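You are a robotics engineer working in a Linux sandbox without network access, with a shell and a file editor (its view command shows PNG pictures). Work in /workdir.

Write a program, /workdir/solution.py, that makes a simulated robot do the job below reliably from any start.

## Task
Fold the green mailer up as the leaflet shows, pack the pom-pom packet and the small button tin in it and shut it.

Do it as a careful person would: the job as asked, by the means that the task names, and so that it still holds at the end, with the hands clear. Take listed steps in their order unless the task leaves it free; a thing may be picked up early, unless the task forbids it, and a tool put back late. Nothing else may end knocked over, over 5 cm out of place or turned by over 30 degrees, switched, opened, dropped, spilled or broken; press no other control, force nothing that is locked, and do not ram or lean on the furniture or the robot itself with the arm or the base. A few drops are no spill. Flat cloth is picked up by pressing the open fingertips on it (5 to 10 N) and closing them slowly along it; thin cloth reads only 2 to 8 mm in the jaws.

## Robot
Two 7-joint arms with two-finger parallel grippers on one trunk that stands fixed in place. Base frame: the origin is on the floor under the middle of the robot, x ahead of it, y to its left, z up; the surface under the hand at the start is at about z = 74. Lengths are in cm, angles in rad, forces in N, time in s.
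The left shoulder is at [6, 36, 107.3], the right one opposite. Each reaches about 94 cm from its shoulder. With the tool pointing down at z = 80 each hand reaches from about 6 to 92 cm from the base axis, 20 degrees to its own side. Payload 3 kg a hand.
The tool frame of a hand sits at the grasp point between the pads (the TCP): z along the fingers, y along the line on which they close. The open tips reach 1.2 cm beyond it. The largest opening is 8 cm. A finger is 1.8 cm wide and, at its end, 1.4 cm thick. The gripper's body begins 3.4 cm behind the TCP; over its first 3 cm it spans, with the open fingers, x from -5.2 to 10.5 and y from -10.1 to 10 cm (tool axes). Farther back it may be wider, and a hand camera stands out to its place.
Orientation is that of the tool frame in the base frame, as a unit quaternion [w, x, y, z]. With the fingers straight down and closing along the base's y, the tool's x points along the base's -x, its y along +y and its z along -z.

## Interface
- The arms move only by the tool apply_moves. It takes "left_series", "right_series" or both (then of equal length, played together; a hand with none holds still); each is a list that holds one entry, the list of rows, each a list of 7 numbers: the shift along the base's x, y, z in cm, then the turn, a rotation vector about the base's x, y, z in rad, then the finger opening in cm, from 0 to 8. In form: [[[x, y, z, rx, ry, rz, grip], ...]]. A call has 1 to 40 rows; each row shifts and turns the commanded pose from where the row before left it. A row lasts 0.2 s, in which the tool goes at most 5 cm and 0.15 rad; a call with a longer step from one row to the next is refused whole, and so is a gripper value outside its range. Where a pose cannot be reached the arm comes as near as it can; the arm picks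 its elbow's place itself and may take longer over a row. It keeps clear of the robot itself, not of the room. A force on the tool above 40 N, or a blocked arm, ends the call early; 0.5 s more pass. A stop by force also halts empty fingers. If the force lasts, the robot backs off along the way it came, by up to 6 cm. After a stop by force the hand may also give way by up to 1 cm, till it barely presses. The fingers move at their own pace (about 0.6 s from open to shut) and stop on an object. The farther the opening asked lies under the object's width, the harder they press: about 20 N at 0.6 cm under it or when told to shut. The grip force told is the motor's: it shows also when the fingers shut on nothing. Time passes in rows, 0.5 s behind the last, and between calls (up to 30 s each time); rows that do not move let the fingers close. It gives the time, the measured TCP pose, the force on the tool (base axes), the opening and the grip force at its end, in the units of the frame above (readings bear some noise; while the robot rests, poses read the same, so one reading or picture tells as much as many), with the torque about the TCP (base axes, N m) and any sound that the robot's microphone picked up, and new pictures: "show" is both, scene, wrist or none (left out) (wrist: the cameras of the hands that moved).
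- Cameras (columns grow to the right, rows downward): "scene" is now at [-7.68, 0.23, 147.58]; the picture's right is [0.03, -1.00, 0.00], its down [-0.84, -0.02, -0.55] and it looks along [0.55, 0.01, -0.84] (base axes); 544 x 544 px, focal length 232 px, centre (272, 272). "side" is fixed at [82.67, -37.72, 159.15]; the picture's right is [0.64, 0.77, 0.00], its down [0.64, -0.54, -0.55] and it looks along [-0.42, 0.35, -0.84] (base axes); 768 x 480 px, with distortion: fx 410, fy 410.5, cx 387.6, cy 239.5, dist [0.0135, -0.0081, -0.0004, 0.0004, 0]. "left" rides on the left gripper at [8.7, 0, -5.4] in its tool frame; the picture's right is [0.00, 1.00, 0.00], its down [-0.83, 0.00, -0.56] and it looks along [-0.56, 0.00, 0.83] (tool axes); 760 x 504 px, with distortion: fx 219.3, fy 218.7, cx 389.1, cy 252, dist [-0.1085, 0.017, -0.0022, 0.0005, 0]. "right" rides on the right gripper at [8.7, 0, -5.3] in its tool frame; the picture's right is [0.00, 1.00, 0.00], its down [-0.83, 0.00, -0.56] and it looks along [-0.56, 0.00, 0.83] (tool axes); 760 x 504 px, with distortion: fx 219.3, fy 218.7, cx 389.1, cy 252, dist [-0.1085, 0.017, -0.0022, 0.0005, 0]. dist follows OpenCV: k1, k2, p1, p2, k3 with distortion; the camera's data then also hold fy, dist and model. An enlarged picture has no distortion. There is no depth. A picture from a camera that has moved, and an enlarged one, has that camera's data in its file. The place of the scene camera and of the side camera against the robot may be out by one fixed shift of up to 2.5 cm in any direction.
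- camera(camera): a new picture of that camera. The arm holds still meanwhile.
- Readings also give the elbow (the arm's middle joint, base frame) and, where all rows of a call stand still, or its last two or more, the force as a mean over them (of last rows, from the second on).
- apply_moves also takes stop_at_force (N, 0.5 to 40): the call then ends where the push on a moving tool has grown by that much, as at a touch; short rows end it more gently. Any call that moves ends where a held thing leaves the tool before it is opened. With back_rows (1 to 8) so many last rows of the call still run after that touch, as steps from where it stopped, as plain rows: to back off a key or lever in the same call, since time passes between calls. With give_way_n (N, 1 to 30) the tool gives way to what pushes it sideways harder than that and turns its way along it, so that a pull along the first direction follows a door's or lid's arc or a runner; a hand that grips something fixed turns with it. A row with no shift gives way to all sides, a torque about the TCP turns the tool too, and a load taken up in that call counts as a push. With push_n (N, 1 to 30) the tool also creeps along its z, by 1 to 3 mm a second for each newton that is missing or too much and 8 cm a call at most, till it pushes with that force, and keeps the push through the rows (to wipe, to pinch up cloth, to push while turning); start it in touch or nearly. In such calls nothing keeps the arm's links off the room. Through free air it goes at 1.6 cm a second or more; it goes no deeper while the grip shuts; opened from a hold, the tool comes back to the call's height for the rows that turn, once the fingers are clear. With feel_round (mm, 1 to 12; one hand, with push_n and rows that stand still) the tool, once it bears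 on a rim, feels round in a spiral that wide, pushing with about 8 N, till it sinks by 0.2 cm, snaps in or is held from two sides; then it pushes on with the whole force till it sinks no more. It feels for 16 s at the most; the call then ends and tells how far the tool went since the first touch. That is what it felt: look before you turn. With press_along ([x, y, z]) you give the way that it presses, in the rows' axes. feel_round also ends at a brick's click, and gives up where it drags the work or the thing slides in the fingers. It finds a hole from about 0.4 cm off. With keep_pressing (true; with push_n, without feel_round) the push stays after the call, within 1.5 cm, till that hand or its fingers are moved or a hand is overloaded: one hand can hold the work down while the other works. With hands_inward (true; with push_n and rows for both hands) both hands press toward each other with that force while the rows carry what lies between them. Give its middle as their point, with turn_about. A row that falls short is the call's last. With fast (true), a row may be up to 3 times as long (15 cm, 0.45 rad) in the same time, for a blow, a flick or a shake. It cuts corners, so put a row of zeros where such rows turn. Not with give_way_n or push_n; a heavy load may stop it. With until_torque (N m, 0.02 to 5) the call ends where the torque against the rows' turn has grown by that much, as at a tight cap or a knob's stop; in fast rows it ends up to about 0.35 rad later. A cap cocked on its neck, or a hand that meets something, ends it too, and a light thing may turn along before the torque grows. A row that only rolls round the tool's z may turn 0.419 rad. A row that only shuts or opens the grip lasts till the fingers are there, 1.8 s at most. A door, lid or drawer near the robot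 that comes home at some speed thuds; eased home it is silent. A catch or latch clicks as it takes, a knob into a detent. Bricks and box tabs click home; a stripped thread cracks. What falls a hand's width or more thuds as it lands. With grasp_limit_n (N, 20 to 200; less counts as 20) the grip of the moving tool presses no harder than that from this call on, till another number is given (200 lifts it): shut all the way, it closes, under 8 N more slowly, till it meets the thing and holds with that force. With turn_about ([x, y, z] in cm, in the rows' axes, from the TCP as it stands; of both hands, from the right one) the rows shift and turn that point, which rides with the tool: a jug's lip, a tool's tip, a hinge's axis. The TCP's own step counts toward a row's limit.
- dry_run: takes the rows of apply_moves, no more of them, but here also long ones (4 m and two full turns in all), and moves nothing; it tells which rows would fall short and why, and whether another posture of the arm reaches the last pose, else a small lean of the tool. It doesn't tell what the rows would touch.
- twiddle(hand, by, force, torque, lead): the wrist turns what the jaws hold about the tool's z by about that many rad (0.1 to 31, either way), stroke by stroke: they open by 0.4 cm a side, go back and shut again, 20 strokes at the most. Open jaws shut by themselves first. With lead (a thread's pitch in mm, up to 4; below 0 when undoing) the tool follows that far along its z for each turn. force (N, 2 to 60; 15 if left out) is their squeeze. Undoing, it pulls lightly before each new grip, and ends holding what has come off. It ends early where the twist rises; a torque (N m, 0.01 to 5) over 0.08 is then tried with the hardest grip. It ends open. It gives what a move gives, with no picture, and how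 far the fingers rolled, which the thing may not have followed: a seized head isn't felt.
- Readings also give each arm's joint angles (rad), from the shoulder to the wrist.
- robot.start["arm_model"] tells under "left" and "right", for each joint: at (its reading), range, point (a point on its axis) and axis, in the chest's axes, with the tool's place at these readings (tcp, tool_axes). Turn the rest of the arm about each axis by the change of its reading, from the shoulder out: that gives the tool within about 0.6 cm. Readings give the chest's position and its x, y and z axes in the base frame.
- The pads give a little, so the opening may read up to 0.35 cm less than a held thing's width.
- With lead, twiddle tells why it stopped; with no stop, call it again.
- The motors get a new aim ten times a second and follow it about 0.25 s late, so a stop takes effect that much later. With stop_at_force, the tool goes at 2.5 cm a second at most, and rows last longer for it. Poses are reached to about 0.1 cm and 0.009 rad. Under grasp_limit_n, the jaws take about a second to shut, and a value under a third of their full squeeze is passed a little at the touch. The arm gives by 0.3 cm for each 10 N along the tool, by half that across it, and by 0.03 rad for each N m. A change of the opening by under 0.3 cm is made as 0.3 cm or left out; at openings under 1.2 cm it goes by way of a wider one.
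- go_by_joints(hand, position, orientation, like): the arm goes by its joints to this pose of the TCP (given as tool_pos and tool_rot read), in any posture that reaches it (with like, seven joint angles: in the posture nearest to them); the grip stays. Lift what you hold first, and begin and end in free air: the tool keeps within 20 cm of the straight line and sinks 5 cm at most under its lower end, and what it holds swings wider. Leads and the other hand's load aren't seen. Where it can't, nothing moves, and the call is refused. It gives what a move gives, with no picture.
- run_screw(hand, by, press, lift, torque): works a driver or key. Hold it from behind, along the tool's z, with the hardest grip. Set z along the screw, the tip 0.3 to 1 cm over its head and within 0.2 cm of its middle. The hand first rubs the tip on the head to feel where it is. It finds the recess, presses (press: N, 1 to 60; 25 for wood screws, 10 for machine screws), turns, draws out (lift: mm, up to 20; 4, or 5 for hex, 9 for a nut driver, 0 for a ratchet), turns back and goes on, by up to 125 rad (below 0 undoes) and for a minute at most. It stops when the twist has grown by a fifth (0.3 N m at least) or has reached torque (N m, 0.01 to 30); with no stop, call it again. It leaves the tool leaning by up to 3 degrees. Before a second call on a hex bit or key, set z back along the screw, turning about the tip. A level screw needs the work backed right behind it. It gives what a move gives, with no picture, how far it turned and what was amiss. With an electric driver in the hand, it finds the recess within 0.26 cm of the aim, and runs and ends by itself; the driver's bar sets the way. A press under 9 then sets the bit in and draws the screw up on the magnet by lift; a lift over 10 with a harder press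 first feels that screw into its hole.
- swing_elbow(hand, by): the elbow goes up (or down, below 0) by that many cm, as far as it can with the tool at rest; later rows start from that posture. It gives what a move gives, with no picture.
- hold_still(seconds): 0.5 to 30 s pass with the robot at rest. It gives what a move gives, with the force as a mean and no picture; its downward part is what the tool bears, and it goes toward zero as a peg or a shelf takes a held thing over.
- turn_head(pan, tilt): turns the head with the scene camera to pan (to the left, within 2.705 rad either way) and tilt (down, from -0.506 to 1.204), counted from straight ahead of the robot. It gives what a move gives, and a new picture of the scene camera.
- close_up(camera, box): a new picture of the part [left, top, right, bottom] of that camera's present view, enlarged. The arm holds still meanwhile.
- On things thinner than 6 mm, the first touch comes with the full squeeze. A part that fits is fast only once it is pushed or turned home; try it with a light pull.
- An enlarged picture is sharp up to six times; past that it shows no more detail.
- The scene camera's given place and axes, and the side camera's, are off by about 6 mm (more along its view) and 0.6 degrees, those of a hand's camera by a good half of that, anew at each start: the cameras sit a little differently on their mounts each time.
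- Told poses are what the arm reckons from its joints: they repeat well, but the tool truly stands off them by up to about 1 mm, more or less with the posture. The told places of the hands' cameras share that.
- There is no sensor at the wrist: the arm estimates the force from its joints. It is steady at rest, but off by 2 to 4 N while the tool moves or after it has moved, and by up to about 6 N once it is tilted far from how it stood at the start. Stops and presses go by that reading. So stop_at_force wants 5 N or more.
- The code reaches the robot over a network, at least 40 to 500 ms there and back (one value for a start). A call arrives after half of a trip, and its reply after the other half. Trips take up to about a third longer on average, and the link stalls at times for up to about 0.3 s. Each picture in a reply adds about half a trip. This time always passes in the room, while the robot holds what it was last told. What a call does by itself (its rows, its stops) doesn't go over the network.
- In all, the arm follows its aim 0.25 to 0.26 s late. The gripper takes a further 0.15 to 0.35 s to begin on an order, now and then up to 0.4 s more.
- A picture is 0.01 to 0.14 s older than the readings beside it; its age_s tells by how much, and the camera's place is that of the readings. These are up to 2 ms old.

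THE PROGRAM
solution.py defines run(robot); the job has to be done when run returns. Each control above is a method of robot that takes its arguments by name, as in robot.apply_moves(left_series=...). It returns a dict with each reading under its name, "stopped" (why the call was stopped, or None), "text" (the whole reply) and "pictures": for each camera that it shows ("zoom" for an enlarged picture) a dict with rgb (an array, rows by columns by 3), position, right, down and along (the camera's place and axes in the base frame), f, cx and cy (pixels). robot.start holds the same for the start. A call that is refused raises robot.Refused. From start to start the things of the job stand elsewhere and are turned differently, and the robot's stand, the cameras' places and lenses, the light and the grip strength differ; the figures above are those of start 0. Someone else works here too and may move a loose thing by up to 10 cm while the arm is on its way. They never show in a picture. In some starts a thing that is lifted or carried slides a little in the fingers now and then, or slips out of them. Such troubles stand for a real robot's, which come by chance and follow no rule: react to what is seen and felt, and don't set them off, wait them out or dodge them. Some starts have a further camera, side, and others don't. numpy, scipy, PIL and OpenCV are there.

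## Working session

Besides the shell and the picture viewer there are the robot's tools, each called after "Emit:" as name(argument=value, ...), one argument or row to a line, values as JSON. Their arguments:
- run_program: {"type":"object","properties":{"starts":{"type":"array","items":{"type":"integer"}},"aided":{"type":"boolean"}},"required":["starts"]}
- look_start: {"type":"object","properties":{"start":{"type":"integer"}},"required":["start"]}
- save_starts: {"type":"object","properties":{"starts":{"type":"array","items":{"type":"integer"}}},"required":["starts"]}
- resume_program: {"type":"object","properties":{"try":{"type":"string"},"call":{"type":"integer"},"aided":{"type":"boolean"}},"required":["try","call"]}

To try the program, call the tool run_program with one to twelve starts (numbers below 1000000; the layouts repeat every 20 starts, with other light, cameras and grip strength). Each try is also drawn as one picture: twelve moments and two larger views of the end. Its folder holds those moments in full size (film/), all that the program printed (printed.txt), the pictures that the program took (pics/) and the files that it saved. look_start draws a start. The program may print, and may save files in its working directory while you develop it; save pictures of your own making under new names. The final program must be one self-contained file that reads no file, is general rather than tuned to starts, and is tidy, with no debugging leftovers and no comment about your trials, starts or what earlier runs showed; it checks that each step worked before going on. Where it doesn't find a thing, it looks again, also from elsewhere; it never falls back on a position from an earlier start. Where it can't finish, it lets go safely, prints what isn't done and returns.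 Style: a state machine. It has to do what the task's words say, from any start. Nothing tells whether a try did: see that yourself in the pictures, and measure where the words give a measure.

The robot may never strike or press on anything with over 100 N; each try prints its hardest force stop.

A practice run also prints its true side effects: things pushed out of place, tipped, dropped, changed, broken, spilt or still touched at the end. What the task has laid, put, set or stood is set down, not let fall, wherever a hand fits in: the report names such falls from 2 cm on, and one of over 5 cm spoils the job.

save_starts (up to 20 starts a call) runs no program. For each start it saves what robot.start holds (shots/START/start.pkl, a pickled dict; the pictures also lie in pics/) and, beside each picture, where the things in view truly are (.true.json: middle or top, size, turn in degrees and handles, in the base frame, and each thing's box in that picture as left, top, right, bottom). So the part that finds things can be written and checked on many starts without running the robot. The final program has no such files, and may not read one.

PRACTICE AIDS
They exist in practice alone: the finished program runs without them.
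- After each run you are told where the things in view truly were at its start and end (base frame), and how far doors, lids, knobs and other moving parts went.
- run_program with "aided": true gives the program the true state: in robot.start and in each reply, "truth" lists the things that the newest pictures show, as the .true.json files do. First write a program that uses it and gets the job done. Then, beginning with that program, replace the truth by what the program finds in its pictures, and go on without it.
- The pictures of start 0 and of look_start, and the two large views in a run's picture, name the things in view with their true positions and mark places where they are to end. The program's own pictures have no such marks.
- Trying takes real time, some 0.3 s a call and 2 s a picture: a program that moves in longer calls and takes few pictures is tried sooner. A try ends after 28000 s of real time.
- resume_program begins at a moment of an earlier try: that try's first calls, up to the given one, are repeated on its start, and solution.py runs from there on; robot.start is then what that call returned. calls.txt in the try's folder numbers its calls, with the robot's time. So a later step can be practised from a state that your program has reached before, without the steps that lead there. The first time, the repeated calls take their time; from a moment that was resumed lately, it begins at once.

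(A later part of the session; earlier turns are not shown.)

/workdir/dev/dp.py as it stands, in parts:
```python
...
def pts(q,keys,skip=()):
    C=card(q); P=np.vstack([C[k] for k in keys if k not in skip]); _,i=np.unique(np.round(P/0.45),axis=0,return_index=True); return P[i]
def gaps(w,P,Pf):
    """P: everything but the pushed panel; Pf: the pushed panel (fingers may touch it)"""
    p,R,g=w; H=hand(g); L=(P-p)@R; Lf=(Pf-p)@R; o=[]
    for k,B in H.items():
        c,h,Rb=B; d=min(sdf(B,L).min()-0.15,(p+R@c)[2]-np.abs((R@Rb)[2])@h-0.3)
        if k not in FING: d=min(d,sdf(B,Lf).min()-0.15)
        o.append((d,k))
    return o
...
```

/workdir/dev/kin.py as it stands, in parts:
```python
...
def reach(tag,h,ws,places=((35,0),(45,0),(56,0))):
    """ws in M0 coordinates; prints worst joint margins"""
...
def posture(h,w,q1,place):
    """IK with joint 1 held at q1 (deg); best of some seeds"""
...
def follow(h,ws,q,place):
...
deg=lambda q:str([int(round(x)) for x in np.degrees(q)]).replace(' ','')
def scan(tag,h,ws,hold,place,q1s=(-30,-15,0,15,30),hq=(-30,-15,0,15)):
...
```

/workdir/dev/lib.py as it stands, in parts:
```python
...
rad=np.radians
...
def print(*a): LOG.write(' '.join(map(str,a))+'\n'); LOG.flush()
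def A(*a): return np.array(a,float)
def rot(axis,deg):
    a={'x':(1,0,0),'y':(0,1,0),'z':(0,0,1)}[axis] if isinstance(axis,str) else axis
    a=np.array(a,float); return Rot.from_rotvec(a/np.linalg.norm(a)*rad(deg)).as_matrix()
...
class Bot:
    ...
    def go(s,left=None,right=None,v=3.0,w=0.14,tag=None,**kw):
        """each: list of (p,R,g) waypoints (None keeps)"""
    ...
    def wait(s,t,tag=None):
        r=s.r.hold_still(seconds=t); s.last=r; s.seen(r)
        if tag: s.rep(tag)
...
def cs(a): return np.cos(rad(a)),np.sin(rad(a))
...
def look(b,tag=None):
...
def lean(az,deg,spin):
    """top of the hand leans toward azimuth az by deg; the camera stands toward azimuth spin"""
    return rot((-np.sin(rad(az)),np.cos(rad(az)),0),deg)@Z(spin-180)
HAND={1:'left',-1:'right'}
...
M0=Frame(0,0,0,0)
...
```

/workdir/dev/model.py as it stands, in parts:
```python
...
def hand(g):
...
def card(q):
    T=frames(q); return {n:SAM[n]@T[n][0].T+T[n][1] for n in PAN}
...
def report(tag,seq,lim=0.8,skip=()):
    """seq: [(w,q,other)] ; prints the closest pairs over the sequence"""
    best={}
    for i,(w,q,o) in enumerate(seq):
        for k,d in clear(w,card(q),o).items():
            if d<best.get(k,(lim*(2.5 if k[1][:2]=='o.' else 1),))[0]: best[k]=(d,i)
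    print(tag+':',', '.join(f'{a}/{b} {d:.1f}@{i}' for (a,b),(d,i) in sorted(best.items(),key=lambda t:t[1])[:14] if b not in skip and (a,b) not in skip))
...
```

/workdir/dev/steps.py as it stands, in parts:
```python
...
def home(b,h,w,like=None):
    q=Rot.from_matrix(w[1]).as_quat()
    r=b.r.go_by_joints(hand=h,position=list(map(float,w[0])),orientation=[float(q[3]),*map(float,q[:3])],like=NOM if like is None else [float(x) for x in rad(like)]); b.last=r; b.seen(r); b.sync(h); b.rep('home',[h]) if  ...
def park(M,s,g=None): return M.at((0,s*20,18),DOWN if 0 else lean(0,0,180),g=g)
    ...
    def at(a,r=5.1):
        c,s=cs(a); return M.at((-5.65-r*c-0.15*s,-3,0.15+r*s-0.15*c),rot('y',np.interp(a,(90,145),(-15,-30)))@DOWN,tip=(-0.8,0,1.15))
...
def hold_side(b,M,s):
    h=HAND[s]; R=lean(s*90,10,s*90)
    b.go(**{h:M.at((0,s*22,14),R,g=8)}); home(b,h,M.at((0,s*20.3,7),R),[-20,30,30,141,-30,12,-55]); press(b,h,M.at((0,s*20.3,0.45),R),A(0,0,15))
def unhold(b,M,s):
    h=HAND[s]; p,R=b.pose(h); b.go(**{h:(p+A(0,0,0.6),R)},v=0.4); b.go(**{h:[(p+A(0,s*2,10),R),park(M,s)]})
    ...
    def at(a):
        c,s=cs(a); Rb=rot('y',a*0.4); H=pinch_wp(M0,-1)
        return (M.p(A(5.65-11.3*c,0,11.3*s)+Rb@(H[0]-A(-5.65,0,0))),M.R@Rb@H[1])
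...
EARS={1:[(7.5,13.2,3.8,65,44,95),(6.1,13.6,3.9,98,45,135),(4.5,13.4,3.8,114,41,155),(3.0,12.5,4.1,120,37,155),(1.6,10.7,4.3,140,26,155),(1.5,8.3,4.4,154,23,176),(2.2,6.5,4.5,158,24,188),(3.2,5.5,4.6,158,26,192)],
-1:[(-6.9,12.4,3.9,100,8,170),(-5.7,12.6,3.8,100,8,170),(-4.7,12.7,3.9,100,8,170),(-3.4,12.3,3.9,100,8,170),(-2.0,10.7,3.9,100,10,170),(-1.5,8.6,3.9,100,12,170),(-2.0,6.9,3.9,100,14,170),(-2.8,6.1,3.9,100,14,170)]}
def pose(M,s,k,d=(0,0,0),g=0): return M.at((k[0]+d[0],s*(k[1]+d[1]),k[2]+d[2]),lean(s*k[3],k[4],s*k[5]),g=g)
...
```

```bash
cd /workdir; cat dev/model.py dev/kin.py dev/opt.py dev/dp.py dev/mk.sh dev/crop.py dev/sheet.py; ls runs; ls runs/028_start15; sed -n 85,130p runs/028_start15/calls.txt | cut -c1-150
```

```text
import sys; sys.path.insert(0,'/workdir/dev')
from lib import *
import builtins; print=builtins.print
def mir(P,sx=1,sy=1): return [(x*sx,y*sy) for x,y in P]
def sym(P): return P+mir(P[::-1],1,-1)
EAR=[(11.7,8.99),(11.55,11.85),(10.1,14.25),(6.45,14.25),(6.0,13.9),(5.95,8.99)]
WING=[(22.4,8.2),(20.5,13.65),(17.0,13.65),(16.1,13.1),(14.4,11.9),(13.4,10.9),(12.8,10.0),(12.35,8.9),(12.3,8.2)]
PAN={'base':(None,None,None,sym([(-5.65,9.25),(5.65,9.25)])),
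 'front':('base',(-5.65,0),(-1,0),sym([(-11.87,9.1),(-5.65,9.1)])),
 'back':('base',(5.65,0),(1,0),sym([(5.65,9.1),(11.95,9.1)])),
 'lid':('back',(11.95,0),(1,0),sym([(11.95,8.35),(22.92,8.35)])),
 'tuck':('lid',(22.92,0),(1,0),sym([(22.92,7.8),(26.4,7.8),(27.9,7.2),(28.62,5.6)]))}
for n,s in (('L',1),('R',-1)):
    PAN[n+'fe']=('front',(0,8.99*s),(0,s),mir(EAR,-1,s)); PAN[n+'be']=('back',(0,8.99*s),(0,s),mir(EAR,1,s))
    PAN[n+'w']=('lid',(0,8.2*s),(0,s),mir(WING,1,s))
    PAN[n+'o']=('base',(0,9.32*s),(0,s),mir([(-5.85,9.32),(-5.85,15.63),(5.85,15.63),(5.85,9.32)],1,s))
    PAN[n+'t']=(n+'o',(0,15.63*s),(0,s),mir([(-5.85,15.63),(-5.85,16.31),(5.85,16.31),(5.85,15.63)],1,s))
    PAN[n+'i']=(n+'t',(0,16.31*s),(0,s),mir([(-5.4,16.31),(-5.1,22.5),(5.1,22.5),(5.4,16.31)],1,s))
def frames(q):
    T={}
    for n,(par,o,u,_) in PAN.items():
        if par is None: T[n]=(np.eye(3),A(0,0,0.15)); continue
        R=rot((u[1],-u[0],0),q.get(n,0)); o=A(*o,0); Rp,tp=T[par]; T[n]=(Rp@R,tp+Rp@(o-R@o))
    return T
def samples(P,d=0.4):
    P=np.array(P,np.float32); lo,hi=P.min(0),P.max(0)
    G=np.stack(np.meshgrid(np.arange(lo[0],hi[0],d),np.arange(lo[1],hi[1],d)),-1).reshape(-1,2)
    G=[g for g in G if cv2.pointPolygonTest(P,(float(g[0]),float(g[1])),False)>=0]
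    for a,c in zip(P,np.roll(P,-1,0)): G+=list(np.linspace(a,c,int(np.linalg.norm(a-c)/0.2)+2))
    G=np.array(G); return np.c_[G,G[:,0]*0]
SAM={n:samples(v[3]) for n,v in PAN.items()}
def box(x,y,z): return (A(np.mean(x),np.mean(y),np.mean(z)),A(np.ptp(x),np.ptp(y),np.ptp(z))/2,np.eye(3))
def hand(g):
    H={}
    for n,s in(('+',1),('-',-1)):
        H['tip'+n]=box((-.9,.9),(s*g/2,s*(g/2+1.45)),(-.7,1.2))
        H['fin'+n]=(A(0,s*(g/2+1.35),-1.3),A(.95,.65,1.2),rot('x',s*30))
        H['fb'+n]=box((-1.05,1.05),(s*g/2,s*(g/2+2.65)),(-3.6,-2.2))
    H['body']=box((-2.2,2.2),(-10.1,10.1),(-6,-3.4)); H['body2']=box((-3.2,3.2),(-10.2,10.2),(-10.3,-5.2))
    H['black']=box((-5.2,-3.2),(-1.8,1.8),(-8.5,-4)); H['cam']=(A(8.7,0,-5.4),A(1.4,1.4,1.4),rot('y',-34))
    H['stalk']=(A(5.5,0,-7.6),A(3,.6,.6),rot('y',-30)); H['l7']=box((-4,4),(-4,4),(-16,-10.3))
    H['l7b']=(A(0,0,-13),A(4,4,2.8),rot('z',45)); H['grip']=(A(-4.3,-4.3,-13.5),A(3.2,2.2,2),rot('z',45))
    H['l6']=box((-4.6,4.6),(-4.6,4.6),(-26,-16))
    return H
def sdf(B,P):
    c,h,R=B; d=np.abs((P-c)@R)-h; return np.linalg.norm(np.maximum(d,0),axis=1)+np.minimum(d.max(1),0)
def bpts(B,d=0.8):
    c,h,R=B; G=np.stack(np.meshgrid(*[np.linspace(-a,a,max(2,int(2*a/d)+1)) for a in h]),-1).reshape(-1,3)
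    G=G[(np.abs(np.abs(G)-h)<1e-6).any(1)]; return c+G@R.T
def card(q):
    T=frames(q); return {n:SAM[n]@T[n][0].T+T[n][1] for n in PAN}
def clear(w,C,other=None):
    """w=(tcp,R,g) in M coordinates -> {(handpart,thing):distance}"""
    p,R,g=w; H=hand(g); out={}
    for n,P in C.items():
        L=(P-p)@R
        for k,B in H.items(): out[k,n]=sdf(B,L).min()-0.15
    for k,B in H.items():
        c,h,Rb=B; out[k,'table']=(p+R@c)[2]-np.abs((R@Rb)[2])@h
    if other is not None:
        for n,B in hand(other[2]).items():
            L=(bpts(B)@other[1].T+other[0]-p)@R
            for k,B2 in H.items(): out[k,'o.'+n]=sdf(B2,L).min()
    return out
def report(tag,seq,lim=0.8,skip=()):
    """seq: [(w,q,other)] ; prints the closest pairs over the sequence"""
    best={}
    for i,(w,q,o) in enumerate(seq):
        for k,d in clear(w,card(q),o).items():
            if d<best.get(k,(lim*(2.5 if k[1][:2]=='o.' else 1),))[0]: best[k]=(d,i)
    print(tag+':',', '.join(f'{a}/{b} {d:.1f}@{i}' for (a,b),(d,i) in sorted(best.items(),key=lambda t:t[1])[:14] if b not in skip and (a,b) not in skip))
M0=Frame(0,0,0,0)
def draw(items,name='/tmp/s.png',views=((200,35),(270,0),(180,0),(180,89)),S=11,W=480):
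    rows=[]
    for ws,q in items:
        r=[]
        for az,el in views:
            d=A(np.cos(rad(az))*np.cos(rad(el)),np.sin(rad(az))*np.cos(rad(el)),np.sin(rad(el))); x=np.cross(A(0,0,1),d); x/=np.linalg.norm(x); y=np.cross(x,d)
            im=np.full((W*3//4,W,3),255,np.uint8); F=[]; T=frames(q)
            for n,v in PAN.items(): F.append((np.c_[v[3],np.zeros(len(v[3]))]@T[n][0].T+T[n][1],(120,200,120)))
            for w,col in zip(ws,((255,170,150),(150,170,255))):
                for c,h,R in hand(w[2]).values():
                    for a in range(3):
                        for s in(-1,1):
                            e=np.roll(np.array([(s,-1,-1),(s,1,-1),(s,1,1),(s,-1,1)]),a,1)*h; F.append(((c+e@R.T)@w[1].T+w[0],col))
            for P,col in sorted(F,key=lambda f:f[0].mean(0)@d):
                uv=np.int32(np.c_[(P-A(0,0,8))@x,(P-A(0,0,8))@y]*S+(W/2,W*3/8)); cv2.fillPoly(im,[uv],col); cv2.polylines(im,[uv],True,(0,0,0),1,cv2.LINE_AA)
            r.append(im)
        rows.append(np.hstack(r))
    cv2.imwrite(name,np.vstack(rows))
import sys,pickle; sys.path.insert(0,'/workdir/dev')
from model import *
AM=pickle.load(open('/workdir/shots/17/start.pkl','rb'))['arm_model']
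class Arm:
    def __init__(s,h):
        m=AM[h]; s.at=np.array(m['at']); s.lim=np.array(m['range']); s.P=np.array(m['point'])+A(0,0,107.3); s.ax=np.array(m['axis']); s.tcp=np.array(m['tcp'])+A(0,0,107.3); s.R=np.array(m['tool_axes']).T; s.h=h
    def fk(s,q):
        R=np.eye(3); t=np.zeros(3); P=[];X=[]
        for i in range(7):
            P.append(R@s.P[i]+t); X.append(R@s.ax[i]); r=Rot.from_rotvec(s.ax[i]*(q[i]-s.at[i])).as_matrix(); t=t+R@(s.P[i]-r@s.P[i]); R=R@r
        p=R@s.tcp+t; P=np.array(P); X=np.array(X)
        return p,R@s.R,np.r_[np.cross(X,p-P).T,X.T*30],P
    def ik(s,p,R,q,pull=0,n=60):
        q=np.array(q,float); mid=s.lim.mean(1); half=np.ptp(s.lim,axis=1)/2
        for i in range(n):
            p0,R0,J,_=s.fk(q); e=np.r_[p-p0,rvec(R@R0.T)*30]
            if np.linalg.norm(e)<0.02 and (not pull or i>25): break
            e*=min(1,8/max(1e-9,np.linalg.norm(e))); Ji=J.T@np.linalg.inv(J@J.T+np.eye(6)*1.0); u=(q-mid)/half
            g=-np.sign(u)*np.maximum(np.abs(u)-0.75,0)*1.0-pull*A(0,0,q[2],0,0,0,0)
            q=np.clip(q+Ji@e+(np.eye(7)-np.linalg.pinv(J)@J)@g*(i<n-10),s.lim[:,0],s.lim[:,1])
        return q,np.linalg.norm(e)
ARM={h:Arm(h) for h in HANDS}
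def reach(tag,h,ws,places=((35,0),(45,0),(56,0))):
    """ws in M0 coordinates; prints worst joint margins"""
    a=ARM[h]; o=[]
    for x,y in places:
        off=A(x,y,74); q=A(0.7,0.3,0,2.2,0,0.8,0.7); worst=(999,); err=0
        for i,w in enumerate(ws):
            q,e=a.ik(w[0]+off,w[1],q,pull=0.5*(i==0),n=150 if i==0 else 40); err=max(err,e)
            m=np.degrees(np.minimum(q-a.lim[:,0],a.lim[:,1]-q)); worst=min(worst,(int(m.min()),int(m.argmin())+1,i,int(np.degrees(q[2]))))
        o.append(f"x{x}: m{worst[0]} j{worst[1]}@{worst[2]} q3={worst[3]}"+(f" ERR{err:.1f}" if err>0.1 else ''))
    print(' reach',tag,h,' | '.join(o))
def capsules(h,q):
    a=ARM[h]; p,R,J,P=a.fk(q); X=J[3:].T/30; s=1 if h=='right' else -1
    W=P[4]; f=X[4]*s; y=X[5]; z=R[:,2]; F=P[6]
    if f@(W-P[3])<0: f=-f
    return {'fore':(W-f*38,W-f*24,6),'slim':(W-f*20+s*y*7,W-f*4+s*y*9.5,3),'disc':(W+s*y*3,W+s*y*8,4.8),'w6':(W-s*y*1,W+s*y*2,5),'w7':(F-z*4.5,F+z*6.5,4.5),'elb':(P[3]-X[3]*5,P[3]+X[3]*5,6)}
def cpts(c): return np.linspace(c[0],c[1],8)
def armgap(ql,qr,g=(0,0)):
    L=capsules('left',ql); Rr=capsules('right',qr); o={}
    for a,ca in L.items():
        for b,cb in Rr.items(): o[a,b]=np.linalg.norm(cpts(ca)[:,None]-cpts(cb),axis=2).min()-ca[2]-cb[2]
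    for h,q,C,i in (('left',ql,Rr,0),('right',qr,L,1)):
        p,R=ARM[h].fk(q)[:2]; H=hand(g[i])
        for k in ('body2','cam','black','grip'):
            for b,cb in C.items(): o[(k,b) if i==0 else (b,k)]=sdf(H[k],(cpts(cb)-p)@R).min()-cb[2]
    return sorted((round(float(d),1),k) for k,d in o.items())
def posture(h,w,q1,place):
    """IK with joint 1 held at q1 (deg); best of some seeds"""
    a=ARM[h]; lim=a.lim.copy(); a.lim[0]=rad(q1)+A(-1e-3,1e-3); best=None; p=w[0]+A(*place,74)
    for q7 in(-2.2,0.3):
        q=A(rad(q1),0.7,rad(40-q1),2.2,0.5,0.6,q7)
        for i in range(70):
            p0,R0,J,_=a.fk(q); e=np.r_[p-p0,rvec(w[1]@R0.T)*30]; n=np.linalg.norm(e)
            if n<0.02: break
            J=J[:,1:]; q[1:]=np.clip(q[1:]+np.linalg.solve(J.T@J+np.eye(6),J.T@e*min(1,8/n)),lim[1:,0],lim[1:,1])
        if n<0.05: best=q; break
    a.lim[:]=lim; return best
def dense(ws,d=2,t=8):
    o=[ws[0]]
    for a,c in zip(ws,ws[1:]):
        r=rvec(c[1]@a[1].T); k=int(max(np.linalg.norm(c[0]-a[0])/d,np.degrees(np.linalg.norm(r))/t))+1
        o+=[(a[0]+(c[0]-a[0])*i/k,Rot.from_rotvec(r*i/k).as_matrix()@a[1])+tuple(c[2:]) for i in range(1,k+1)]
    return o
def follow(h,ws,q,place):
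    a=ARM[h]; Q=[]; err=0
    for w in dense(ws):
        for i in range(25):
            p0,R0,J,_=a.fk(q); e=np.r_[w[0]+A(*place,74)-p0,rvec(w[1]@R0.T)*30]; n=np.linalg.norm(e)
            if n<0.02: break
            q=np.clip(q+J.T@np.linalg.solve(J@J.T+np.eye(6),e),a.lim[:,0],a.lim[:,1])
        Q.append(q); err=max(err,n)
    Q=np.array(Q); m=np.degrees(np.minimum(Q-a.lim[:,0],a.lim[:,1]-Q)); return Q,(int(m.min()),int(m.min(0).argmin())+1,round(float(err),1))
deg=lambda q:str([int(round(x)) for x in np.degrees(q)]).replace(' ','')
def scan(tag,h,ws,hold,place,q1s=(-30,-15,0,15,30),hq=(-30,-15,0,15)):
    o='left' if h=='right' else 'right'; print(tag)
    HQ=[(x,posture(o,hold,x,place)) for x in hq]; HQ=[(x,q) for x,q in HQ if q is not None]
    print('  holder',*[deg(q) for x,q in HQ])
    for q1 in q1s:
        q=posture(h,ws[0],q1,place)
        if q is None: continue
        Q,m=follow(h,ws,q,place)
        g=[min(armgap(*((q,qo) if h=='left' else (qo,q)))[0] for q in Q[::-2]) for x,qo in HQ]
        print('  ',deg(Q[0]),'->',deg(Q[-1]),m,'gap',[x[0] for x in g],g[0][1] if g else '')
from kin import *
from scipy.optimize import minimize
FING=('tip+','tip-','fin+','fin-','fb+','fb-')
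def margin(h,w,place=(51,0)):
    a=ARM[h]; q,e=a.ik(w[0]+A(*place,74),w[1],A(0.5,0.3,0.3,2.2,0,0.6,0.0),pull=0,n=45)
    return np.degrees(np.minimum(q-a.lim[:,0],a.lim[:,1]-q)).min()-e*5
def settle(P,n,R,g,pts):
    """tcp such that the fingers just touch the sampled panel, coming along n; P = where the finger axis end meets the plane"""
    p=P-R@A(0,0,1.2)-n*4; H=hand(g)
    for i in range(14):
        L=(pts-p)@R; d=min(sdf(H[k],L).min() for k in FING)-0.15; p=p+n*min(d,2)
        if abs(d)<0.02: break
    return p
def score(w,C,other,skip,cap=1.6):
    c=clear(w,C,other); v=np.array([min(d/(2 if k[1][:2]=='o.' else 1),cap) for k,d in c.items() if not (k[0] in FING and k[1] in skip)])
    return np.sum((cap-v)**2)
from opt import *
from multiprocessing import Pool
import itertools
def pts(q,keys,skip=()):
    C=card(q); P=np.vstack([C[k] for k in keys if k not in skip]); _,i=np.unique(np.round(P/0.45),axis=0,return_index=True); return P[i]
def gaps(w,P,Pf):
    """P: everything but the pushed panel; Pf: the pushed panel (fingers may touch it)"""
    p,R,g=w; H=hand(g); L=(P-p)@R; Lf=(Pf-p)@R; o=[]
    for k,B in H.items():
        c,h,Rb=B; d=min(sdf(B,L).min()-0.15,(p+R@c)[2]-np.abs((R@Rb)[2])@h-0.3)
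        if k not in FING: d=min(d,sdf(B,Lf).min()-0.15)
        o.append((d,k))
    return o
def path(costs,Rs,wt):
    Q=Rot.from_matrix(np.array(Rs)).as_quat(); D=np.degrees(2*np.arccos(np.clip(np.abs(Q@Q.T),0,1))); D=wt*(D/20)**2+1e3*(D>38)
    c=costs[0]; back=[]
    for k in costs[1:]: t=c[:,None]+D; back.append(t.argmin(0)); c=t.min(0)+k
    i=[int(c.argmin())]
    for bk in back[::-1]: i.append(int(bk[i[-1]]))
    return i[::-1]
#!/bin/bash
cd /workdir; cat dev/lib.py dev/steps.py - > solution.py; python3 -m py_compile solution.py
import sys,cv2,glob,numpy as np
run=sorted(glob.glob('/workdir/runs/*'))[-1] if sys.argv[1]=='-' else glob.glob(f'/workdir/runs/{sys.argv[1]}*')[0]
x0,y0,x1,y1,S=map(float,sys.argv[2].split(',')); f=sorted(glob.glob(run+'/pics/*scene.png')); I=[]
for i in sys.argv[3:]:
    a=cv2.resize(cv2.imread(f[int(i)])[int(y0):int(y1),int(x0):int(x1)],None,fx=S,fy=S,interpolation=cv2.INTER_CUBIC); cv2.putText(a,f[int(i)][-13:-10],(4,16),0,0.5,(0,0,255),2); I.append(a)
n=min(len(I),max(1,1700//I[0].shape[1])); I+=[I[0]*0]*(-len(I)%n)
cv2.imwrite('/tmp/s.png',np.vstack([np.hstack(I[i:i+n]) for i in range(0,len(I),n)]))
import sys,cv2,glob,numpy as np,os
# sheet.py [run] pattern cols width [idx...]
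runs=sorted(glob.glob('/workdir/runs/*'))
run=runs[-1] if sys.argv[1]=='-' else [r for r in runs if os.path.basename(r).startswith(sys.argv[1])][0]
f=sorted(glob.glob(f'{run}/{sys.argv[2]}')); cols=int(sys.argv[3]); W=int(sys.argv[4])
if len(sys.argv)>5: f=[f[int(i)] for i in sys.argv[5:]]
I=[]
for x in f:
    a=cv2.imread(x); a=cv2.resize(a,(W,int(a.shape[0]*W/a.shape[1])),interpolation=cv2.INTER_AREA if W<a.shape[1] else cv2.INTER_CUBIC)
    cv2.putText(a,os.path.basename(x)[:-4],(4,16),0,0.5,(0,0,255),2); I.append(a)
rows=[]
for i in range(0,len(I),cols):
    r=I[i:i+cols]; H=max(a.shape[0] for a in r)
    r=[np.pad(a,((0,H-a.shape[0]),(0,0),(0,0))) for a in r]+[np.zeros((H,W,3),np.uint8)]*(cols-len(r))
    rows.append(np.hstack(r))
cv2.imwrite('/tmp/s.png',np.vstack(rows)); print(run,len(f))
002_start17
003_start17
004_start17
005_start17
006_start17
007_start17
008_start17
009_start17
010_start17
011_start17
012_start17
013_start5
014_start5
015_start5
016_start5
017_start17
018_start17
019_start5
020_start17
021_start17
022_start17
023_start17
024_start15
025_start15
026_start15
027_start15
028_start15
calls.txt
film
film.png
log.txt
pics
printed.txt
solution.py
85 163.4 s apply_moves
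86 166.1 s go_by_joints
87 167.3 s apply_moves
88 171.4 s apply_moves
89 175.4 s apply_moves
90 179.3 s apply_moves
91 181.2 s apply_moves
92 183.2 s apply_moves
93 189.9 s hold_still
94 194.6 s apply_moves
95 198.1 s apply_moves
96 198.2 s camera
97 198.4 s camera
98 200.6 s apply_moves
99 203.4 s go_by_joints
100 204.8 s apply_moves
101 209.7 s apply_moves
102 212.8 s apply_moves
103 218.6 s hold_still
104 221.4 s apply_moves
105 224.5 s apply_moves
106 229.1 s apply_moves
107 234.9 s hold_still
108 236.9 s apply_moves
109 239.8 s apply_moves
110 242.8 s apply_moves
111 246.8 s go_by_joints
112 248.3 s apply_moves
113 249.4 s hold_still
114 251.3 s apply_moves
115 252.3 s apply_moves
116 253.2 s apply_moves
117 254.1 s apply_moves
118 255.3 s apply_moves
119 259.3 s apply_moves
120 259.4 s camera
121 261.4 s apply_moves
122 264.2 s go_by_joints
123 265.7 s apply_moves
124 270.6 s apply_moves
125 273.7 s apply_moves
126 279.4 s hold_still
127 282.1 s apply_moves
128 285.2 s apply_moves
129 289.9 s apply_moves
130 295.6 s hold_still
```

```bash
cd /workdir; ls shots/15 shots/15/pics; ls pics; nproc; free -g
```

```text
shots/15:
pics
start.pkl

shots/15/pics:
000_left.json
000_left.png
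000_left.true.json
000_right.json
000_right.png
000_right.true.json
000_scene.json
000_scene.png
000_scene.true.json
000_side.json
000_side.png
000_side.true.json
2
               total        used        free      shared  buff/cache   available
Mem:               3           0           3           0           0           3
Swap:              0           0           0
```

View /workdir/runs/028_start15/film.png

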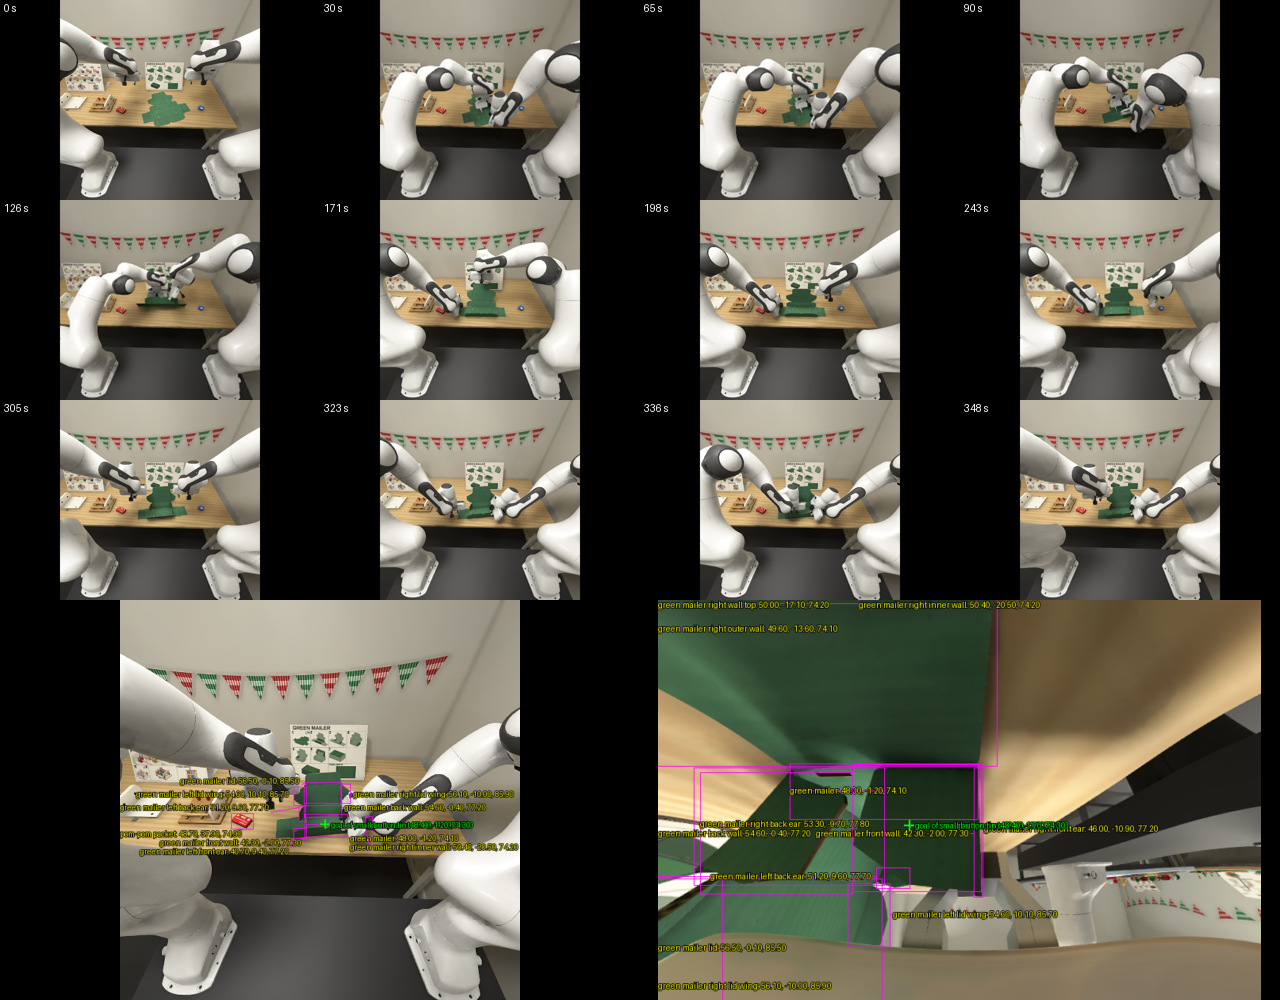

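```bash
cd /workdir; python3 -c "
import json
for t in json.load(open('shots/15/pics/000_scene.true.json')):
    print(t)
" | cut -c1-420 | head -40; ls runs/028_start15/pics | head -60
```

```text
time_s
things
000_left.json
000_left.png
000_right.json
000_right.png
000_scene.json
000_scene.png
000_side.json
000_side.png
001_scene.json
001_scene.png
026_scene.json
026_scene.png
051_scene.json
051_scene.png
070_scene.json
070_scene.png
076_scene.json
076_scene.png
105_scene.json
105_scene.png
109_scene.json
109_scene.png
110_scene.json
110_scene.png
111_scene.json
111_scene.png
112_scene.json
112_scene.png
113_scene.json
113_scene.png
118_scene.json
118_scene.png
119_scene.json
119_scene.png
123_scene.json
123_scene.png
124_scene.json
124_scene.png
129_scene.json
129_scene.png
145_scene.json
145_scene.png
149_scene.json
149_scene.png
150_scene.json
150_scene.png
154_scene.json
154_scene.png
160_scene.json
160_scene.png
165_scene.json
165_scene.png
168_scene.json
168_scene.png
170_scene.json
170_scene.png
171_scene.json
171_scene.png
172_scene.json
172_scene.png
```

```bash
cd /workdir; cat >> dev/steps.py <<'E'
def be_wp(M,s,e,g,spin=None,ln=30,r=4.3,h=3.6,beta=80,off=0):
    """fork on the back ear; the outer finger's pad lies on the ear"""
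    Rw=rot('y',90-beta); c,sn=cs(e); u=A(-sn,s*c,0); sp=90+e if spin is None else spin
    R=Rw@lean(s*sp,ln,s*sp); out=A(np.sin(rad(sp)),-s*np.cos(rad(sp)),0)
    return M.at(A(5.65,8.99*s,0.15)+Rw@(A(0,0,h)+r*u-off*out),R,g=g)
BE=[(0,0.9,90,30,4.2,3.6,0),(15,0.9,112,30,4.2,3.7,0),(30,0.9,128,30,4.2,3.9,0),(50,0.9,148,28,4.2,4.0,0),(70,0.9,165,24,4.2,4.0,0),(90,1.4,178,20,4.2,4.0,0.4),(110,2.6,184,20,4.2,4.0,0.9),(130,3.6,186,22,4.4,4.0,1.3),(145,4.2,188,26,4.6,4.0,1.5)]
def be_path(M,s): return [be_wp(M,s,e,g,sp,ln,r,h,off=off) for e,g,sp,ln,r,h,off in BE]
E
cat > /tmp/t.py <<'E'
from kin import *
exec(open('/workdir/dev/steps.py').read())
W=be_path(M0,1)
for fe in (0,90):
  for k,w in zip(BE,W):
    report(f'fe{fe} e{k[0]} {w[0]}',[(w,dict(front=83,back=82,lid=3,Lbe=k[0],Lfe=fe),None)],lim=1.3)
reach('be','left',W,places=((45,0),(49,0),(53,0)))
R=lean(-90,10,-90); scan('be','left',W,M0.at((0,-20.3,0.45),R),(49,0))
E
dev/py /tmp/t.py
```

```text
fe0 e0 [ 6.46 13.79  4.72]: black/Lw -1.1@0, body2/Lw 0.1@0, tip-/Lbe 0.1@0, tip+/Lbe 0.4@0, fin-/Lbe 0.5@0, fin+/Lbe 0.8@0, body/Lw 1.1@0
fe0 e15 [ 5.18 13.6   5.05]: black/Lw -1.1@0, tip-/Lbe 0.1@0, body2/Lw 0.1@0, tip+/Lbe 0.3@0, fin-/Lbe 0.6@0, fin+/Lbe 0.8@0, body/Lw 1.1@0
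fe0 e30 [ 4.08 13.1   5.44]: black/Lw -0.8@0, tip-/Lbe 0.1@0, tip+/Lbe 0.3@0, body2/Lw 0.4@0, fin-/Lbe 0.7@0, fin+/Lbe 0.9@0
fe0 e50 [ 2.89 11.99  5.77]: black/Lw -0.2@0, tip-/Lbe 0.1@0, tip+/Lbe 0.2@0, fin-/Lbe 0.8@0, fin+/Lbe 1.0@0, body2/Lw 1.2@0
fe0 e70 [ 2.18 10.55  5.94]: tip-/Lbe 0.2@0, black/Lw 0.2@0, tip+/Lbe 0.3@0, fin-/Lbe 0.7@0, fin+/Lbe 0.9@0, black/lid 1.0@0
fe0 e90 [1.99 8.6  6.  ]: grip/tuck -0.2@0, tip+/Lbe 0.1@0, black/Lw 0.3@0, black/lid 0.4@0, fin+/Lbe 0.6@0, tip-/Lbe 0.9@0, grip/lid 1.2@0
fe0 e110 [2.31 6.63 5.95]: grip/tuck -0.7@0, black/lid -0.1@0, tip+/Lbe -0.0@0, black/Lw 0.1@0, fin+/Lbe 0.6@0, grip/lid 0.9@0, l7b/lid 1.2@0, l7b/tuck 1.3@0
fe0 e130 [2.91 4.82 5.82]: grip/tuck -0.8@0, black/lid -0.4@0, tip+/Lbe -0.1@0, fin+/Lbe 0.5@0, grip/lid 0.8@0, cam/front 0.8@0, body2/lid 0.8@0, l7b/lid 1.0@0, l7b/tuck 1.1@0, black/Lw 1.1@0, body/lid 1.3@0
fe0 e145 [3.63 3.66 5.66]: grip/tuck -0.8@0, black/lid -0.6@0, tip+/Lbe -0.3@0, cam/front 0.2@0, body2/lid 0.2@0, body/lid 0.5@0, fin+/Lbe 0.5@0, grip/lid 0.8@0, tip-/back 0.8@0, l7b/lid 1.1@0, l7b/tuck 1.1@0, fin-/back 1.3@0
fe90 e0 [ 6.46 13.79  4.72]: black/Lw -1.1@0, body2/Lw 0.1@0, tip-/Lbe 0.1@0, tip+/Lbe 0.4@0, fin-/Lbe 0.5@0, fin+/Lbe 0.8@0, body/Lw 1.1@0
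fe90 e15 [ 5.18 13.6   5.05]: black/Lw -1.1@0, tip-/Lbe 0.1@0, body2/Lw 0.1@0, tip+/Lbe 0.3@0, fin-/Lbe 0.6@0, fin+/Lbe 0.8@0, body/Lw 1.1@0
fe90 e30 [ 4.08 13.1   5.44]: black/Lw -0.8@0, tip-/Lbe 0.1@0, tip+/Lbe 0.3@0, body2/Lw 0.4@0, fin-/Lbe 0.7@0, fin+/Lbe 0.9@0
fe90 e50 [ 2.89 11.99  5.77]: black/Lw -0.2@0, tip-/Lbe 0.1@0, tip+/Lbe 0.2@0, fin-/Lbe 0.8@0, fin+/Lbe 1.0@0, body2/Lw 1.2@0
fe90 e70 [ 2.18 10.55  5.94]: tip-/Lbe 0.2@0, black/Lw 0.2@0, tip+/Lbe 0.3@0, fin-/Lbe 0.7@0, fin+/Lbe 0.9@0, black/lid 1.0@0
fe90 e90 [1.99 8.6  6.  ]: grip/tuck -0.2@0, tip+/Lbe 0.1@0, black/Lw 0.3@0, black/lid 0.4@0, fin+/Lbe 0.6@0, tip-/Lbe 0.9@0, grip/lid 1.2@0
fe90 e110 [2.31 6.63 5.95]: grip/tuck -0.7@0, black/lid -0.1@0, tip+/Lbe -0.0@0, black/Lw 0.1@0, fin+/Lbe 0.6@0, grip/lid 0.9@0, l7b/lid 1.2@0, l7b/tuck 1.3@0
fe90 e130 [2.91 4.82 5.82]: grip/tuck -0.8@0, black/lid -0.4@0, tip+/Lbe -0.1@0, fin+/Lbe 0.5@0, grip/lid 0.8@0, cam/front 0.8@0, body2/lid 0.8@0, l7b/lid 1.0@0, l7b/tuck 1.1@0, black/Lw 1.1@0, body/lid 1.3@0
fe90 e145 [3.63 3.66 5.66]: grip/tuck -0.8@0, black/lid -0.6@0, tip+/Lbe -0.3@0, cam/front 0.2@0, body2/lid 0.2@0, body/lid 0.5@0, fin+/Lbe 0.5@0, grip/lid 0.8@0, tip-/back 0.8@0, l7b/lid 1.1@0, l7b/tuck 1.1@0, fin-/back 1.3@0
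 reach be left x45: m32 j6@3 q3=8 | x49: m35 j6@3 q3=2 | x53: m39 j6@3 q3=-2
be
  holder [-30,36,37,141,-49,14,-41] [-15,30,26,144,-20,8,-62] [0,27,18,144,13,8,-87] [15,26,7,142,37,11,-105]
   [-30,43,46,127,4,25,-83] -> [78,38,-37,128,31,14,27] (26, 6, 0.0) gap [10.0, 9.6, 5.5, 4.1] ('body2', 'w7')
   [-15,35,33,126,28,28,-100] -> [82,40,-40,127,37,16,23] (28, 6, 0.0) gap [10.0, 8.8, 4.5, 3.2] ('body2', 'w7')
   [0,32,19,125,43,33,-109] -> [83,40,-41,127,39,16,22] (30, 6, 0.0) gap [10.0, 8.5, 4.3, 2.9] ('body2', 'w7')
   [15,30,4,123,53,38,-115] -> [84,41,-42,127,41,17,20] (34, 6, 0.0) gap [10.0, 8.2, 4.0, 2.6] ('body2', 'w7')
   [30,31,-12,122,61,44,-119] -> [86,42,-44,126,46,18,17] (38, 4, 0.0) gap [10.0, 7.7, 3.4, 2.0] ('body2', 'w7')
```

```bash
cd /workdir; cat > /tmp/t.py <<'E'
from dp import *
exec(open('/workdir/dev/steps.py').read())
def wp(e,x,beta=90):
    az,ln,sp,g,r,h=x; R=lean(az,ln,sp); c,sn=cs(e); u=A(-sn,c,0); n=A(-c,-sn,0)
    # outer pad = the one whose normal points along n
    sg=-np.sign(R[:,1]@n); P=np.array([(a,sg*g/2,z) for a in(-.9,.9) for z in(1.2,0)])@R.T
    mid=R@A(0,sg*g/2,1.2); p=A(5.65,8.99,h)+r*u-mid
    p=p-n*(((p+P-A(5.65,8.99,0))@n).max()+0.15)
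    return (p,R,g)
prev=A(100,35,90,8,4.4,3.2)
for e in (0,15,30,50,70,90,110,130,145):
    Q=[dict(front=83,back=bk,lid=l,Lbe=e,Lfe=0) for bk,l in(((82,0),(96,5)) if 0<e<100 else ((80,0),(87,5)))]
    C=[(pts(q,PAN,('Lbe','base','Ro','Ri','Rt')),card(q)['Lbe']) for q in Q]
    def f(x,out=False):
        x=np.array(x); y=x.copy(); y[3]=np.clip(y[3],1.2,8); w=wp(e,y); G=[]
        for P,Pf in C: G+=gaps(w,P,Pf)
        inner='+' if w[1][:,1]@A(-cs(e)[0],-cs(e)[1],0)>0 else '-'
        G+=[(sdf(hand(w[2])[k+inner],(C[0][1]-w[0])@w[1]).min()+0.6,'inner') for k in('tip','fin')]
        if out: return w,sorted(G)[:3]
        d=(x-prev-A(14,0,12,-1,0,0)*(e>0))/A(25,12,15,2,1,1.5)
        return sum(max(0,1.5-a)**2 for a,k in G)+0.15*d@d+3*max(0,x[4]-4.5)**2*4+0.2*(4.5-x[4])**2+(x[3]-y[3])**2+3*max(0,x[5]-4.6)**2+max(0,x[2]-195)**2/50+max(0,abs(x[2]-90-e)-50)**2/50
    r=minimize(f,prev,method='Nelder-Mead',options=dict(maxfev=500,initial_simplex=np.vstack([prev,prev+np.diag([15,6,12,-1.5,-0.4,0.5])]))); prev=r.x
    w,G=f(r.x,True); print(e,np.round(r.x,1),w[0]+w[1][:,2]*1.2,[(round(float(a),1),k) for a,k in G])
E
time dev/py /tmp/t.py
```

```text
0 [93.3 37.8 93.3  8.   4.5  3.6] [ 1.89 13.27  3.65] [(1.4, 'body2'), (1.5, 'cam'), (1.5, 'cam')]
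15 [105.   39.9  94.2   6.8   4.5   4.5] [ 1.42 13.03  4.09] [(1.4, 'black'), (1.4, 'body2'), (1.5, 'cam')]
30 [110.6  41.4 102.2   5.3   4.5   4.6] [ 1.17 12.43  4.36] [(1.4, 'body2'), (1.4, 'black'), (1.5, 'fb-')]
50 [109.4  43.5 109.8   4.2   4.5   4.6] [ 0.51 11.55  4.64] [(1.4, 'body2'), (1.4, 'black'), (1.5, 'cam')]
70 [116.8  44.7 129.    3.9   4.5   4.6] [-0.    9.83  4.93] [(1.3, 'black'), (1.4, 'body'), (1.4, 'body')]
90 [107.1  50.6 131.2   4.6   4.5   4.6] [-0.74  8.33  5.33] [(1.1, 'cam'), (1.1, 'cam'), (1.2, 'body2')]
110 [116.2  39.1 165.5   5.5   4.5   4.6] [0.34 5.72 5.94] [(1.4, 'cam'), (1.4, 'cam'), (1.5, 'black')]
130 [132.1  36.4 181.6   6.4   4.5   4.7] [1.56 3.69 6.12] [(1.3, 'cam'), (1.3, 'cam'), (1.3, 'black')]
145 [128.6  43.5 184.9   8.    4.6   4.8] [2.22 2.38 7.05] [(0.9, 'black'), (1.0, 'cam'), (1.0, 'cam')]
real	0m51.084s
user	0m51.105s
sys	0m0.112s
```

```bash
cd /workdir; python3 - <<'E'
s=open('dev/steps.py').read()
s=s[:s.index('def be_wp')]
s+='''def be_wp(e,az,ln,sp,g,r,h):
    R=lean(az,ln,sp); c,sn=cs(e); u=A(-sn,c,0); n=A(-c,-sn,0)
    sg=-np.sign(R[:,1]@n); P=np.array([(a,sg*g/2,z) for a in(-.9,.9) for z in(1.2,0)])@R.T
    p=A(5.65,8.99,h)+r*u-R@A(0,sg*g/2,1.2); p=p-n*(((p+P-A(5.65,8.99,0))@n).max()+0.15)
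    return (p,R,g)
MIR=np.diag([1.,-1,1])
def put(M,s,w,d=(0,0,0),g=None):
    """a left-hand pose in mailer coordinates, for the hand on side s"""
    p,R=w[0]+A(*d),w[1]
    if s<0: p,R=MIR@p,MIR@R@MIR
    return (M.p(p),M.R@R,w[2] if g is None else g)
BE=[(0,93,37,93,8,4.5,3.5),(15,103,38,96,7.2,4.4,3.8),(30,112,39,106,6,4.3,4.0),(50,118,39,122,4.8,4.3,4.1),(70,128,37,142,3.6,4.3,4.1),(90,138,33,160,3,4.3,4.1),(110,146,30,176,3,4.4,4.1),(130,150,29,186,4,4.5,4.1),(145,150,31,190,5,4.6,4.1)]
def ears(b,M,s):
    h=HAND[s]; K=[be_wp(*k) for k in BE]; P=lambda w,d=(0,0,0),g=None: put(M,s,w,d,g)
    b.go(**{h:M.at((3,s*25,15),lean(0,0,s*130),g=8)}); home(b,h,P(K[0],(2,6,5)),[0,32,19,125,43,33,-109]); b.go(**{h:[P(K[0],(2,4,1)),P(K[0],(2,0,0))]})
    b.go(**{h:[P(k) for k in K[:3]]},v=0.5,w=0.08,tag='be30',show='scene')
    b.go(**{h:[P(k) for k in K[3:6]]},v=0.5,w=0.08,tag='be90',show='scene'); b.go(**{h:[P(k) for k in K[6:]]},v=0.6,w=0.1,show='scene'); b.wait(5,'be')
    b.go(**{h:[P(K[7]),P(K[6]),P(K[5],g=4)]},v=1.2); K2=EARS[-1]
    b.go(**{h:[P(K[5],(-1,1,6),g=4),pose(M,s,K2[0],(-1.2,0,6)),pose(M,s,K2[0],(-1.2,0,0))]},v=2); K=K2
    b.go(**{h:[pose(M,s,k) for k in K]},v=0.7,w=0.1,show='scene'); b.wait(5,'fe')
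    b.go(**{h:[pose(M,s,k) for k in K[6:2:-1]]},v=1.2); b.go(**{h:[pose(M,s,K[3],(0,1,6)),park(M,s)]},tag='ears done')
'''
open('dev/steps.py','w').write(s)
E
cat > /tmp/t.py <<'E'
from kin import *
exec(open('/workdir/dev/steps.py').read())
W=[be_wp(*k) for k in BE]
for k,w in zip(BE,W):
    report(f'e{k[0]} {w[0]}',[(w,dict(front=83,back=bk,lid=l,Lbe=k[0]),None) for bk,l in(((82,0),(96,5)) if 0<k[0]<100 else ((80,0),(87,5)))],lim=1.2)
R=lean(-90,10,-90); scan('be','left',W,M0.at((0,-20.3,0.45),R),(49,0),q1s=(-15,0,15))
E
dev/py /tmp/t.py
dev/mk.sh <<'E'
def run(robot):
    b=Bot(robot); b.grip['left']=8; M=look(b,'start')
    ears(b,M,-1); unhold(b,M,1); M=look(b,'r'); hold_side(b,M,-1); ears(b,M,1); unhold(b,M,-1); look(b,'ears')
E
```

```text
e0 [ 1.84 14.    4.46]: tip+/Lbe -0.7@0, fin+/Lbe 0.1@0
e15 [ 1.06 13.57  4.48]: tip+/Lbe -0.6@0, fin+/Lbe 0.3@0, fb-/Lfe 0.9@0, fin-/Lfe 0.9@0, body2/Lw 1.0@1
e30 [ 0.65 12.69  4.74]: tip+/Lbe -0.4@0, fin+/Lbe 0.4@0, fb-/Lfe 0.7@0, body2/Lw 0.8@1, fin-/Lfe 0.9@0, body/Lfe 0.9@0
e50 [ 0.18 11.45  5.14]: tip+/Lbe -0.3@0, body/Lfe 0.5@0, fin+/Lbe 0.6@0, body2/Lw 0.8@1, fb-/Lfe 1.0@0, black/Lw 1.1@1
e70 [ 0.12 10.    5.32]: tip+/Lbe -0.1@0, black/Lw 0.6@1, fin+/Lbe 0.8@0, cam/Lfe 1.0@0, body/front 1.1@0, body2/Lw 1.1@1
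e90 [0.28 8.45 5.41]: tip+/Lbe 0.0@1, black/Lw 0.3@1, cam/Lfe 0.6@0, black/lid 0.9@1, fin+/Lbe 0.9@0
e110 [0.68 6.79 5.51]: tip+/Lbe 0.1@1, cam/front 0.9@0, cam/Lfe 0.9@0, fin+/Lbe 1.1@1
e130 [1.42 4.91 5.72]: tip+/Lbe 0.2@1, cam/front 0.6@0, black/lid 1.1@1
e145 [2.15 3.58 5.96]: cam/front 0.1@0, tip+/Lbe 0.2@1, black/lid 0.5@1, grip/tuck 0.6@1, black/Lw 1.1@1
be
  holder [-30,36,37,141,-49,14,-41] [-15,30,26,144,-20,8,-62] [0,27,18,144,13,8,-87] [15,26,7,142,37,11,-105]
   [-15,31,37,135,70,18,-139] -> [50,34,-10,113,164,-3,-111] (0, 5, 0.0) gap [12.4, 12.4, 9.4, 6.5] ('body2', 'w7')
   [0,27,22,134,78,25,-142] -> [50,34,-10,113,164,-3,-111] (0, 5, 0.0) gap [12.4, 12.4, 9.4, 6.5] ('body2', 'w7')
   [15,26,7,134,83,31,-144] -> [50,34,-10,113,164,-3,-111] (0, 5, 0.0) gap [12.4, 12.4, 9.4, 6.5] ('body2', 'w7')
```

```bash
cd /workdir; cat > /tmp/t.py <<'E'
from kin import *
exec(open('/workdir/dev/steps.py').read())
for BE in ([(0,88,36,92,8,4.5,3.4),(15,95,36,100,7.2,4.5,3.6),(30,102,36,110,6,4.4,3.8),(50,112,35,128,5,4.4,4.0),(70,128,32,150,4,4.4,4.1),(90,150,27,168,3.4,4.4,4.1),(110,165,24,180,3.4,4.4,4.1),(130,172,24,188,4,4.5,4.2),(145,175,26,192,4.6,4.6,4.3)],):
  W=[be_wp(*k) for k in BE]
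  for k,w in zip(BE,W):
    report(f'e{k[0]} {w[0]}',[(w,dict(front=83,back=bk,lid=l,Lbe=k[0]),None) for bk,l in(((82,0),(94,3)) if 0<k[0]<80 else ((80,0),(87,3)))],lim=1.2,skip=[('tip+','Lbe'),('fin+','Lbe')])
  for pl in ((46,0),(49,0),(52,0)):
    q=posture('left',W[0],0,pl); Q,m=follow('left',W,q,pl); print(pl,m,*[deg(q) for q in Q[::4]],deg(Q[-1]))
E
dev/py /tmp/t.py
```

```text
e0 [ 1.87 14.11  4.53]: 
e15 [ 1.07 13.53  4.76]: black/Lw 0.9@1, body2/Lw 1.0@1
e30 [ 0.69 12.67  5.02]: body2/Lw 0.8@1, black/Lw 1.0@1
e50 [ 0.17 11.23  5.38]: black/Lw 0.9@1, body2/Lw 0.9@1
e70 [0.14 9.58 5.51]: black/Lw 0.6@1, cam/Lfe 1.1@0
e90 [0.38 7.92 5.41]: cam/Lfe 1.0@0
e110 [0.87 6.31 5.38]: cam/front 1.0@0
e130 [1.58 4.63 5.52]: cam/front 0.5@0, grip/tuck 0.9@1, black/lid 1.0@1
e145 [2.33 3.42 5.67]: cam/front -0.3@0, black/lid 0.3@1, grip/tuck 0.5@1, stalk/front 1.1@0, body2/lid 1.1@1
(46, 0) (0, 5, 0.0) [0,25,23,138,76,26,-140] [1,24,28,139,105,16,-142] [10,25,23,133,138,8,-145] [50,28,-10,124,164,-1,-134] [67,40,-23,109,164,-16,-101] [67,40,-23,109,164,-16,-101]
(49, 0) (0, 5, 0.0) [0,27,21,134,71,27,-136] [1,26,27,135,97,16,-136] [9,27,24,129,130,6,-138] [42,31,-5,119,164,-4,-138] [61,42,-19,103,164,-18,-105] [61,42,-19,103,164,-18,-105]
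(52, 0) (0, 5, 0.0) [0,30,20,129,65,28,-132] [0,29,26,131,90,16,-129] [7,30,26,126,120,4,-130] [36,33,0,114,155,-6,-132] [55,44,-16,97,164,-20,-108] [55,44,-16,97,164,-20,-108]
```

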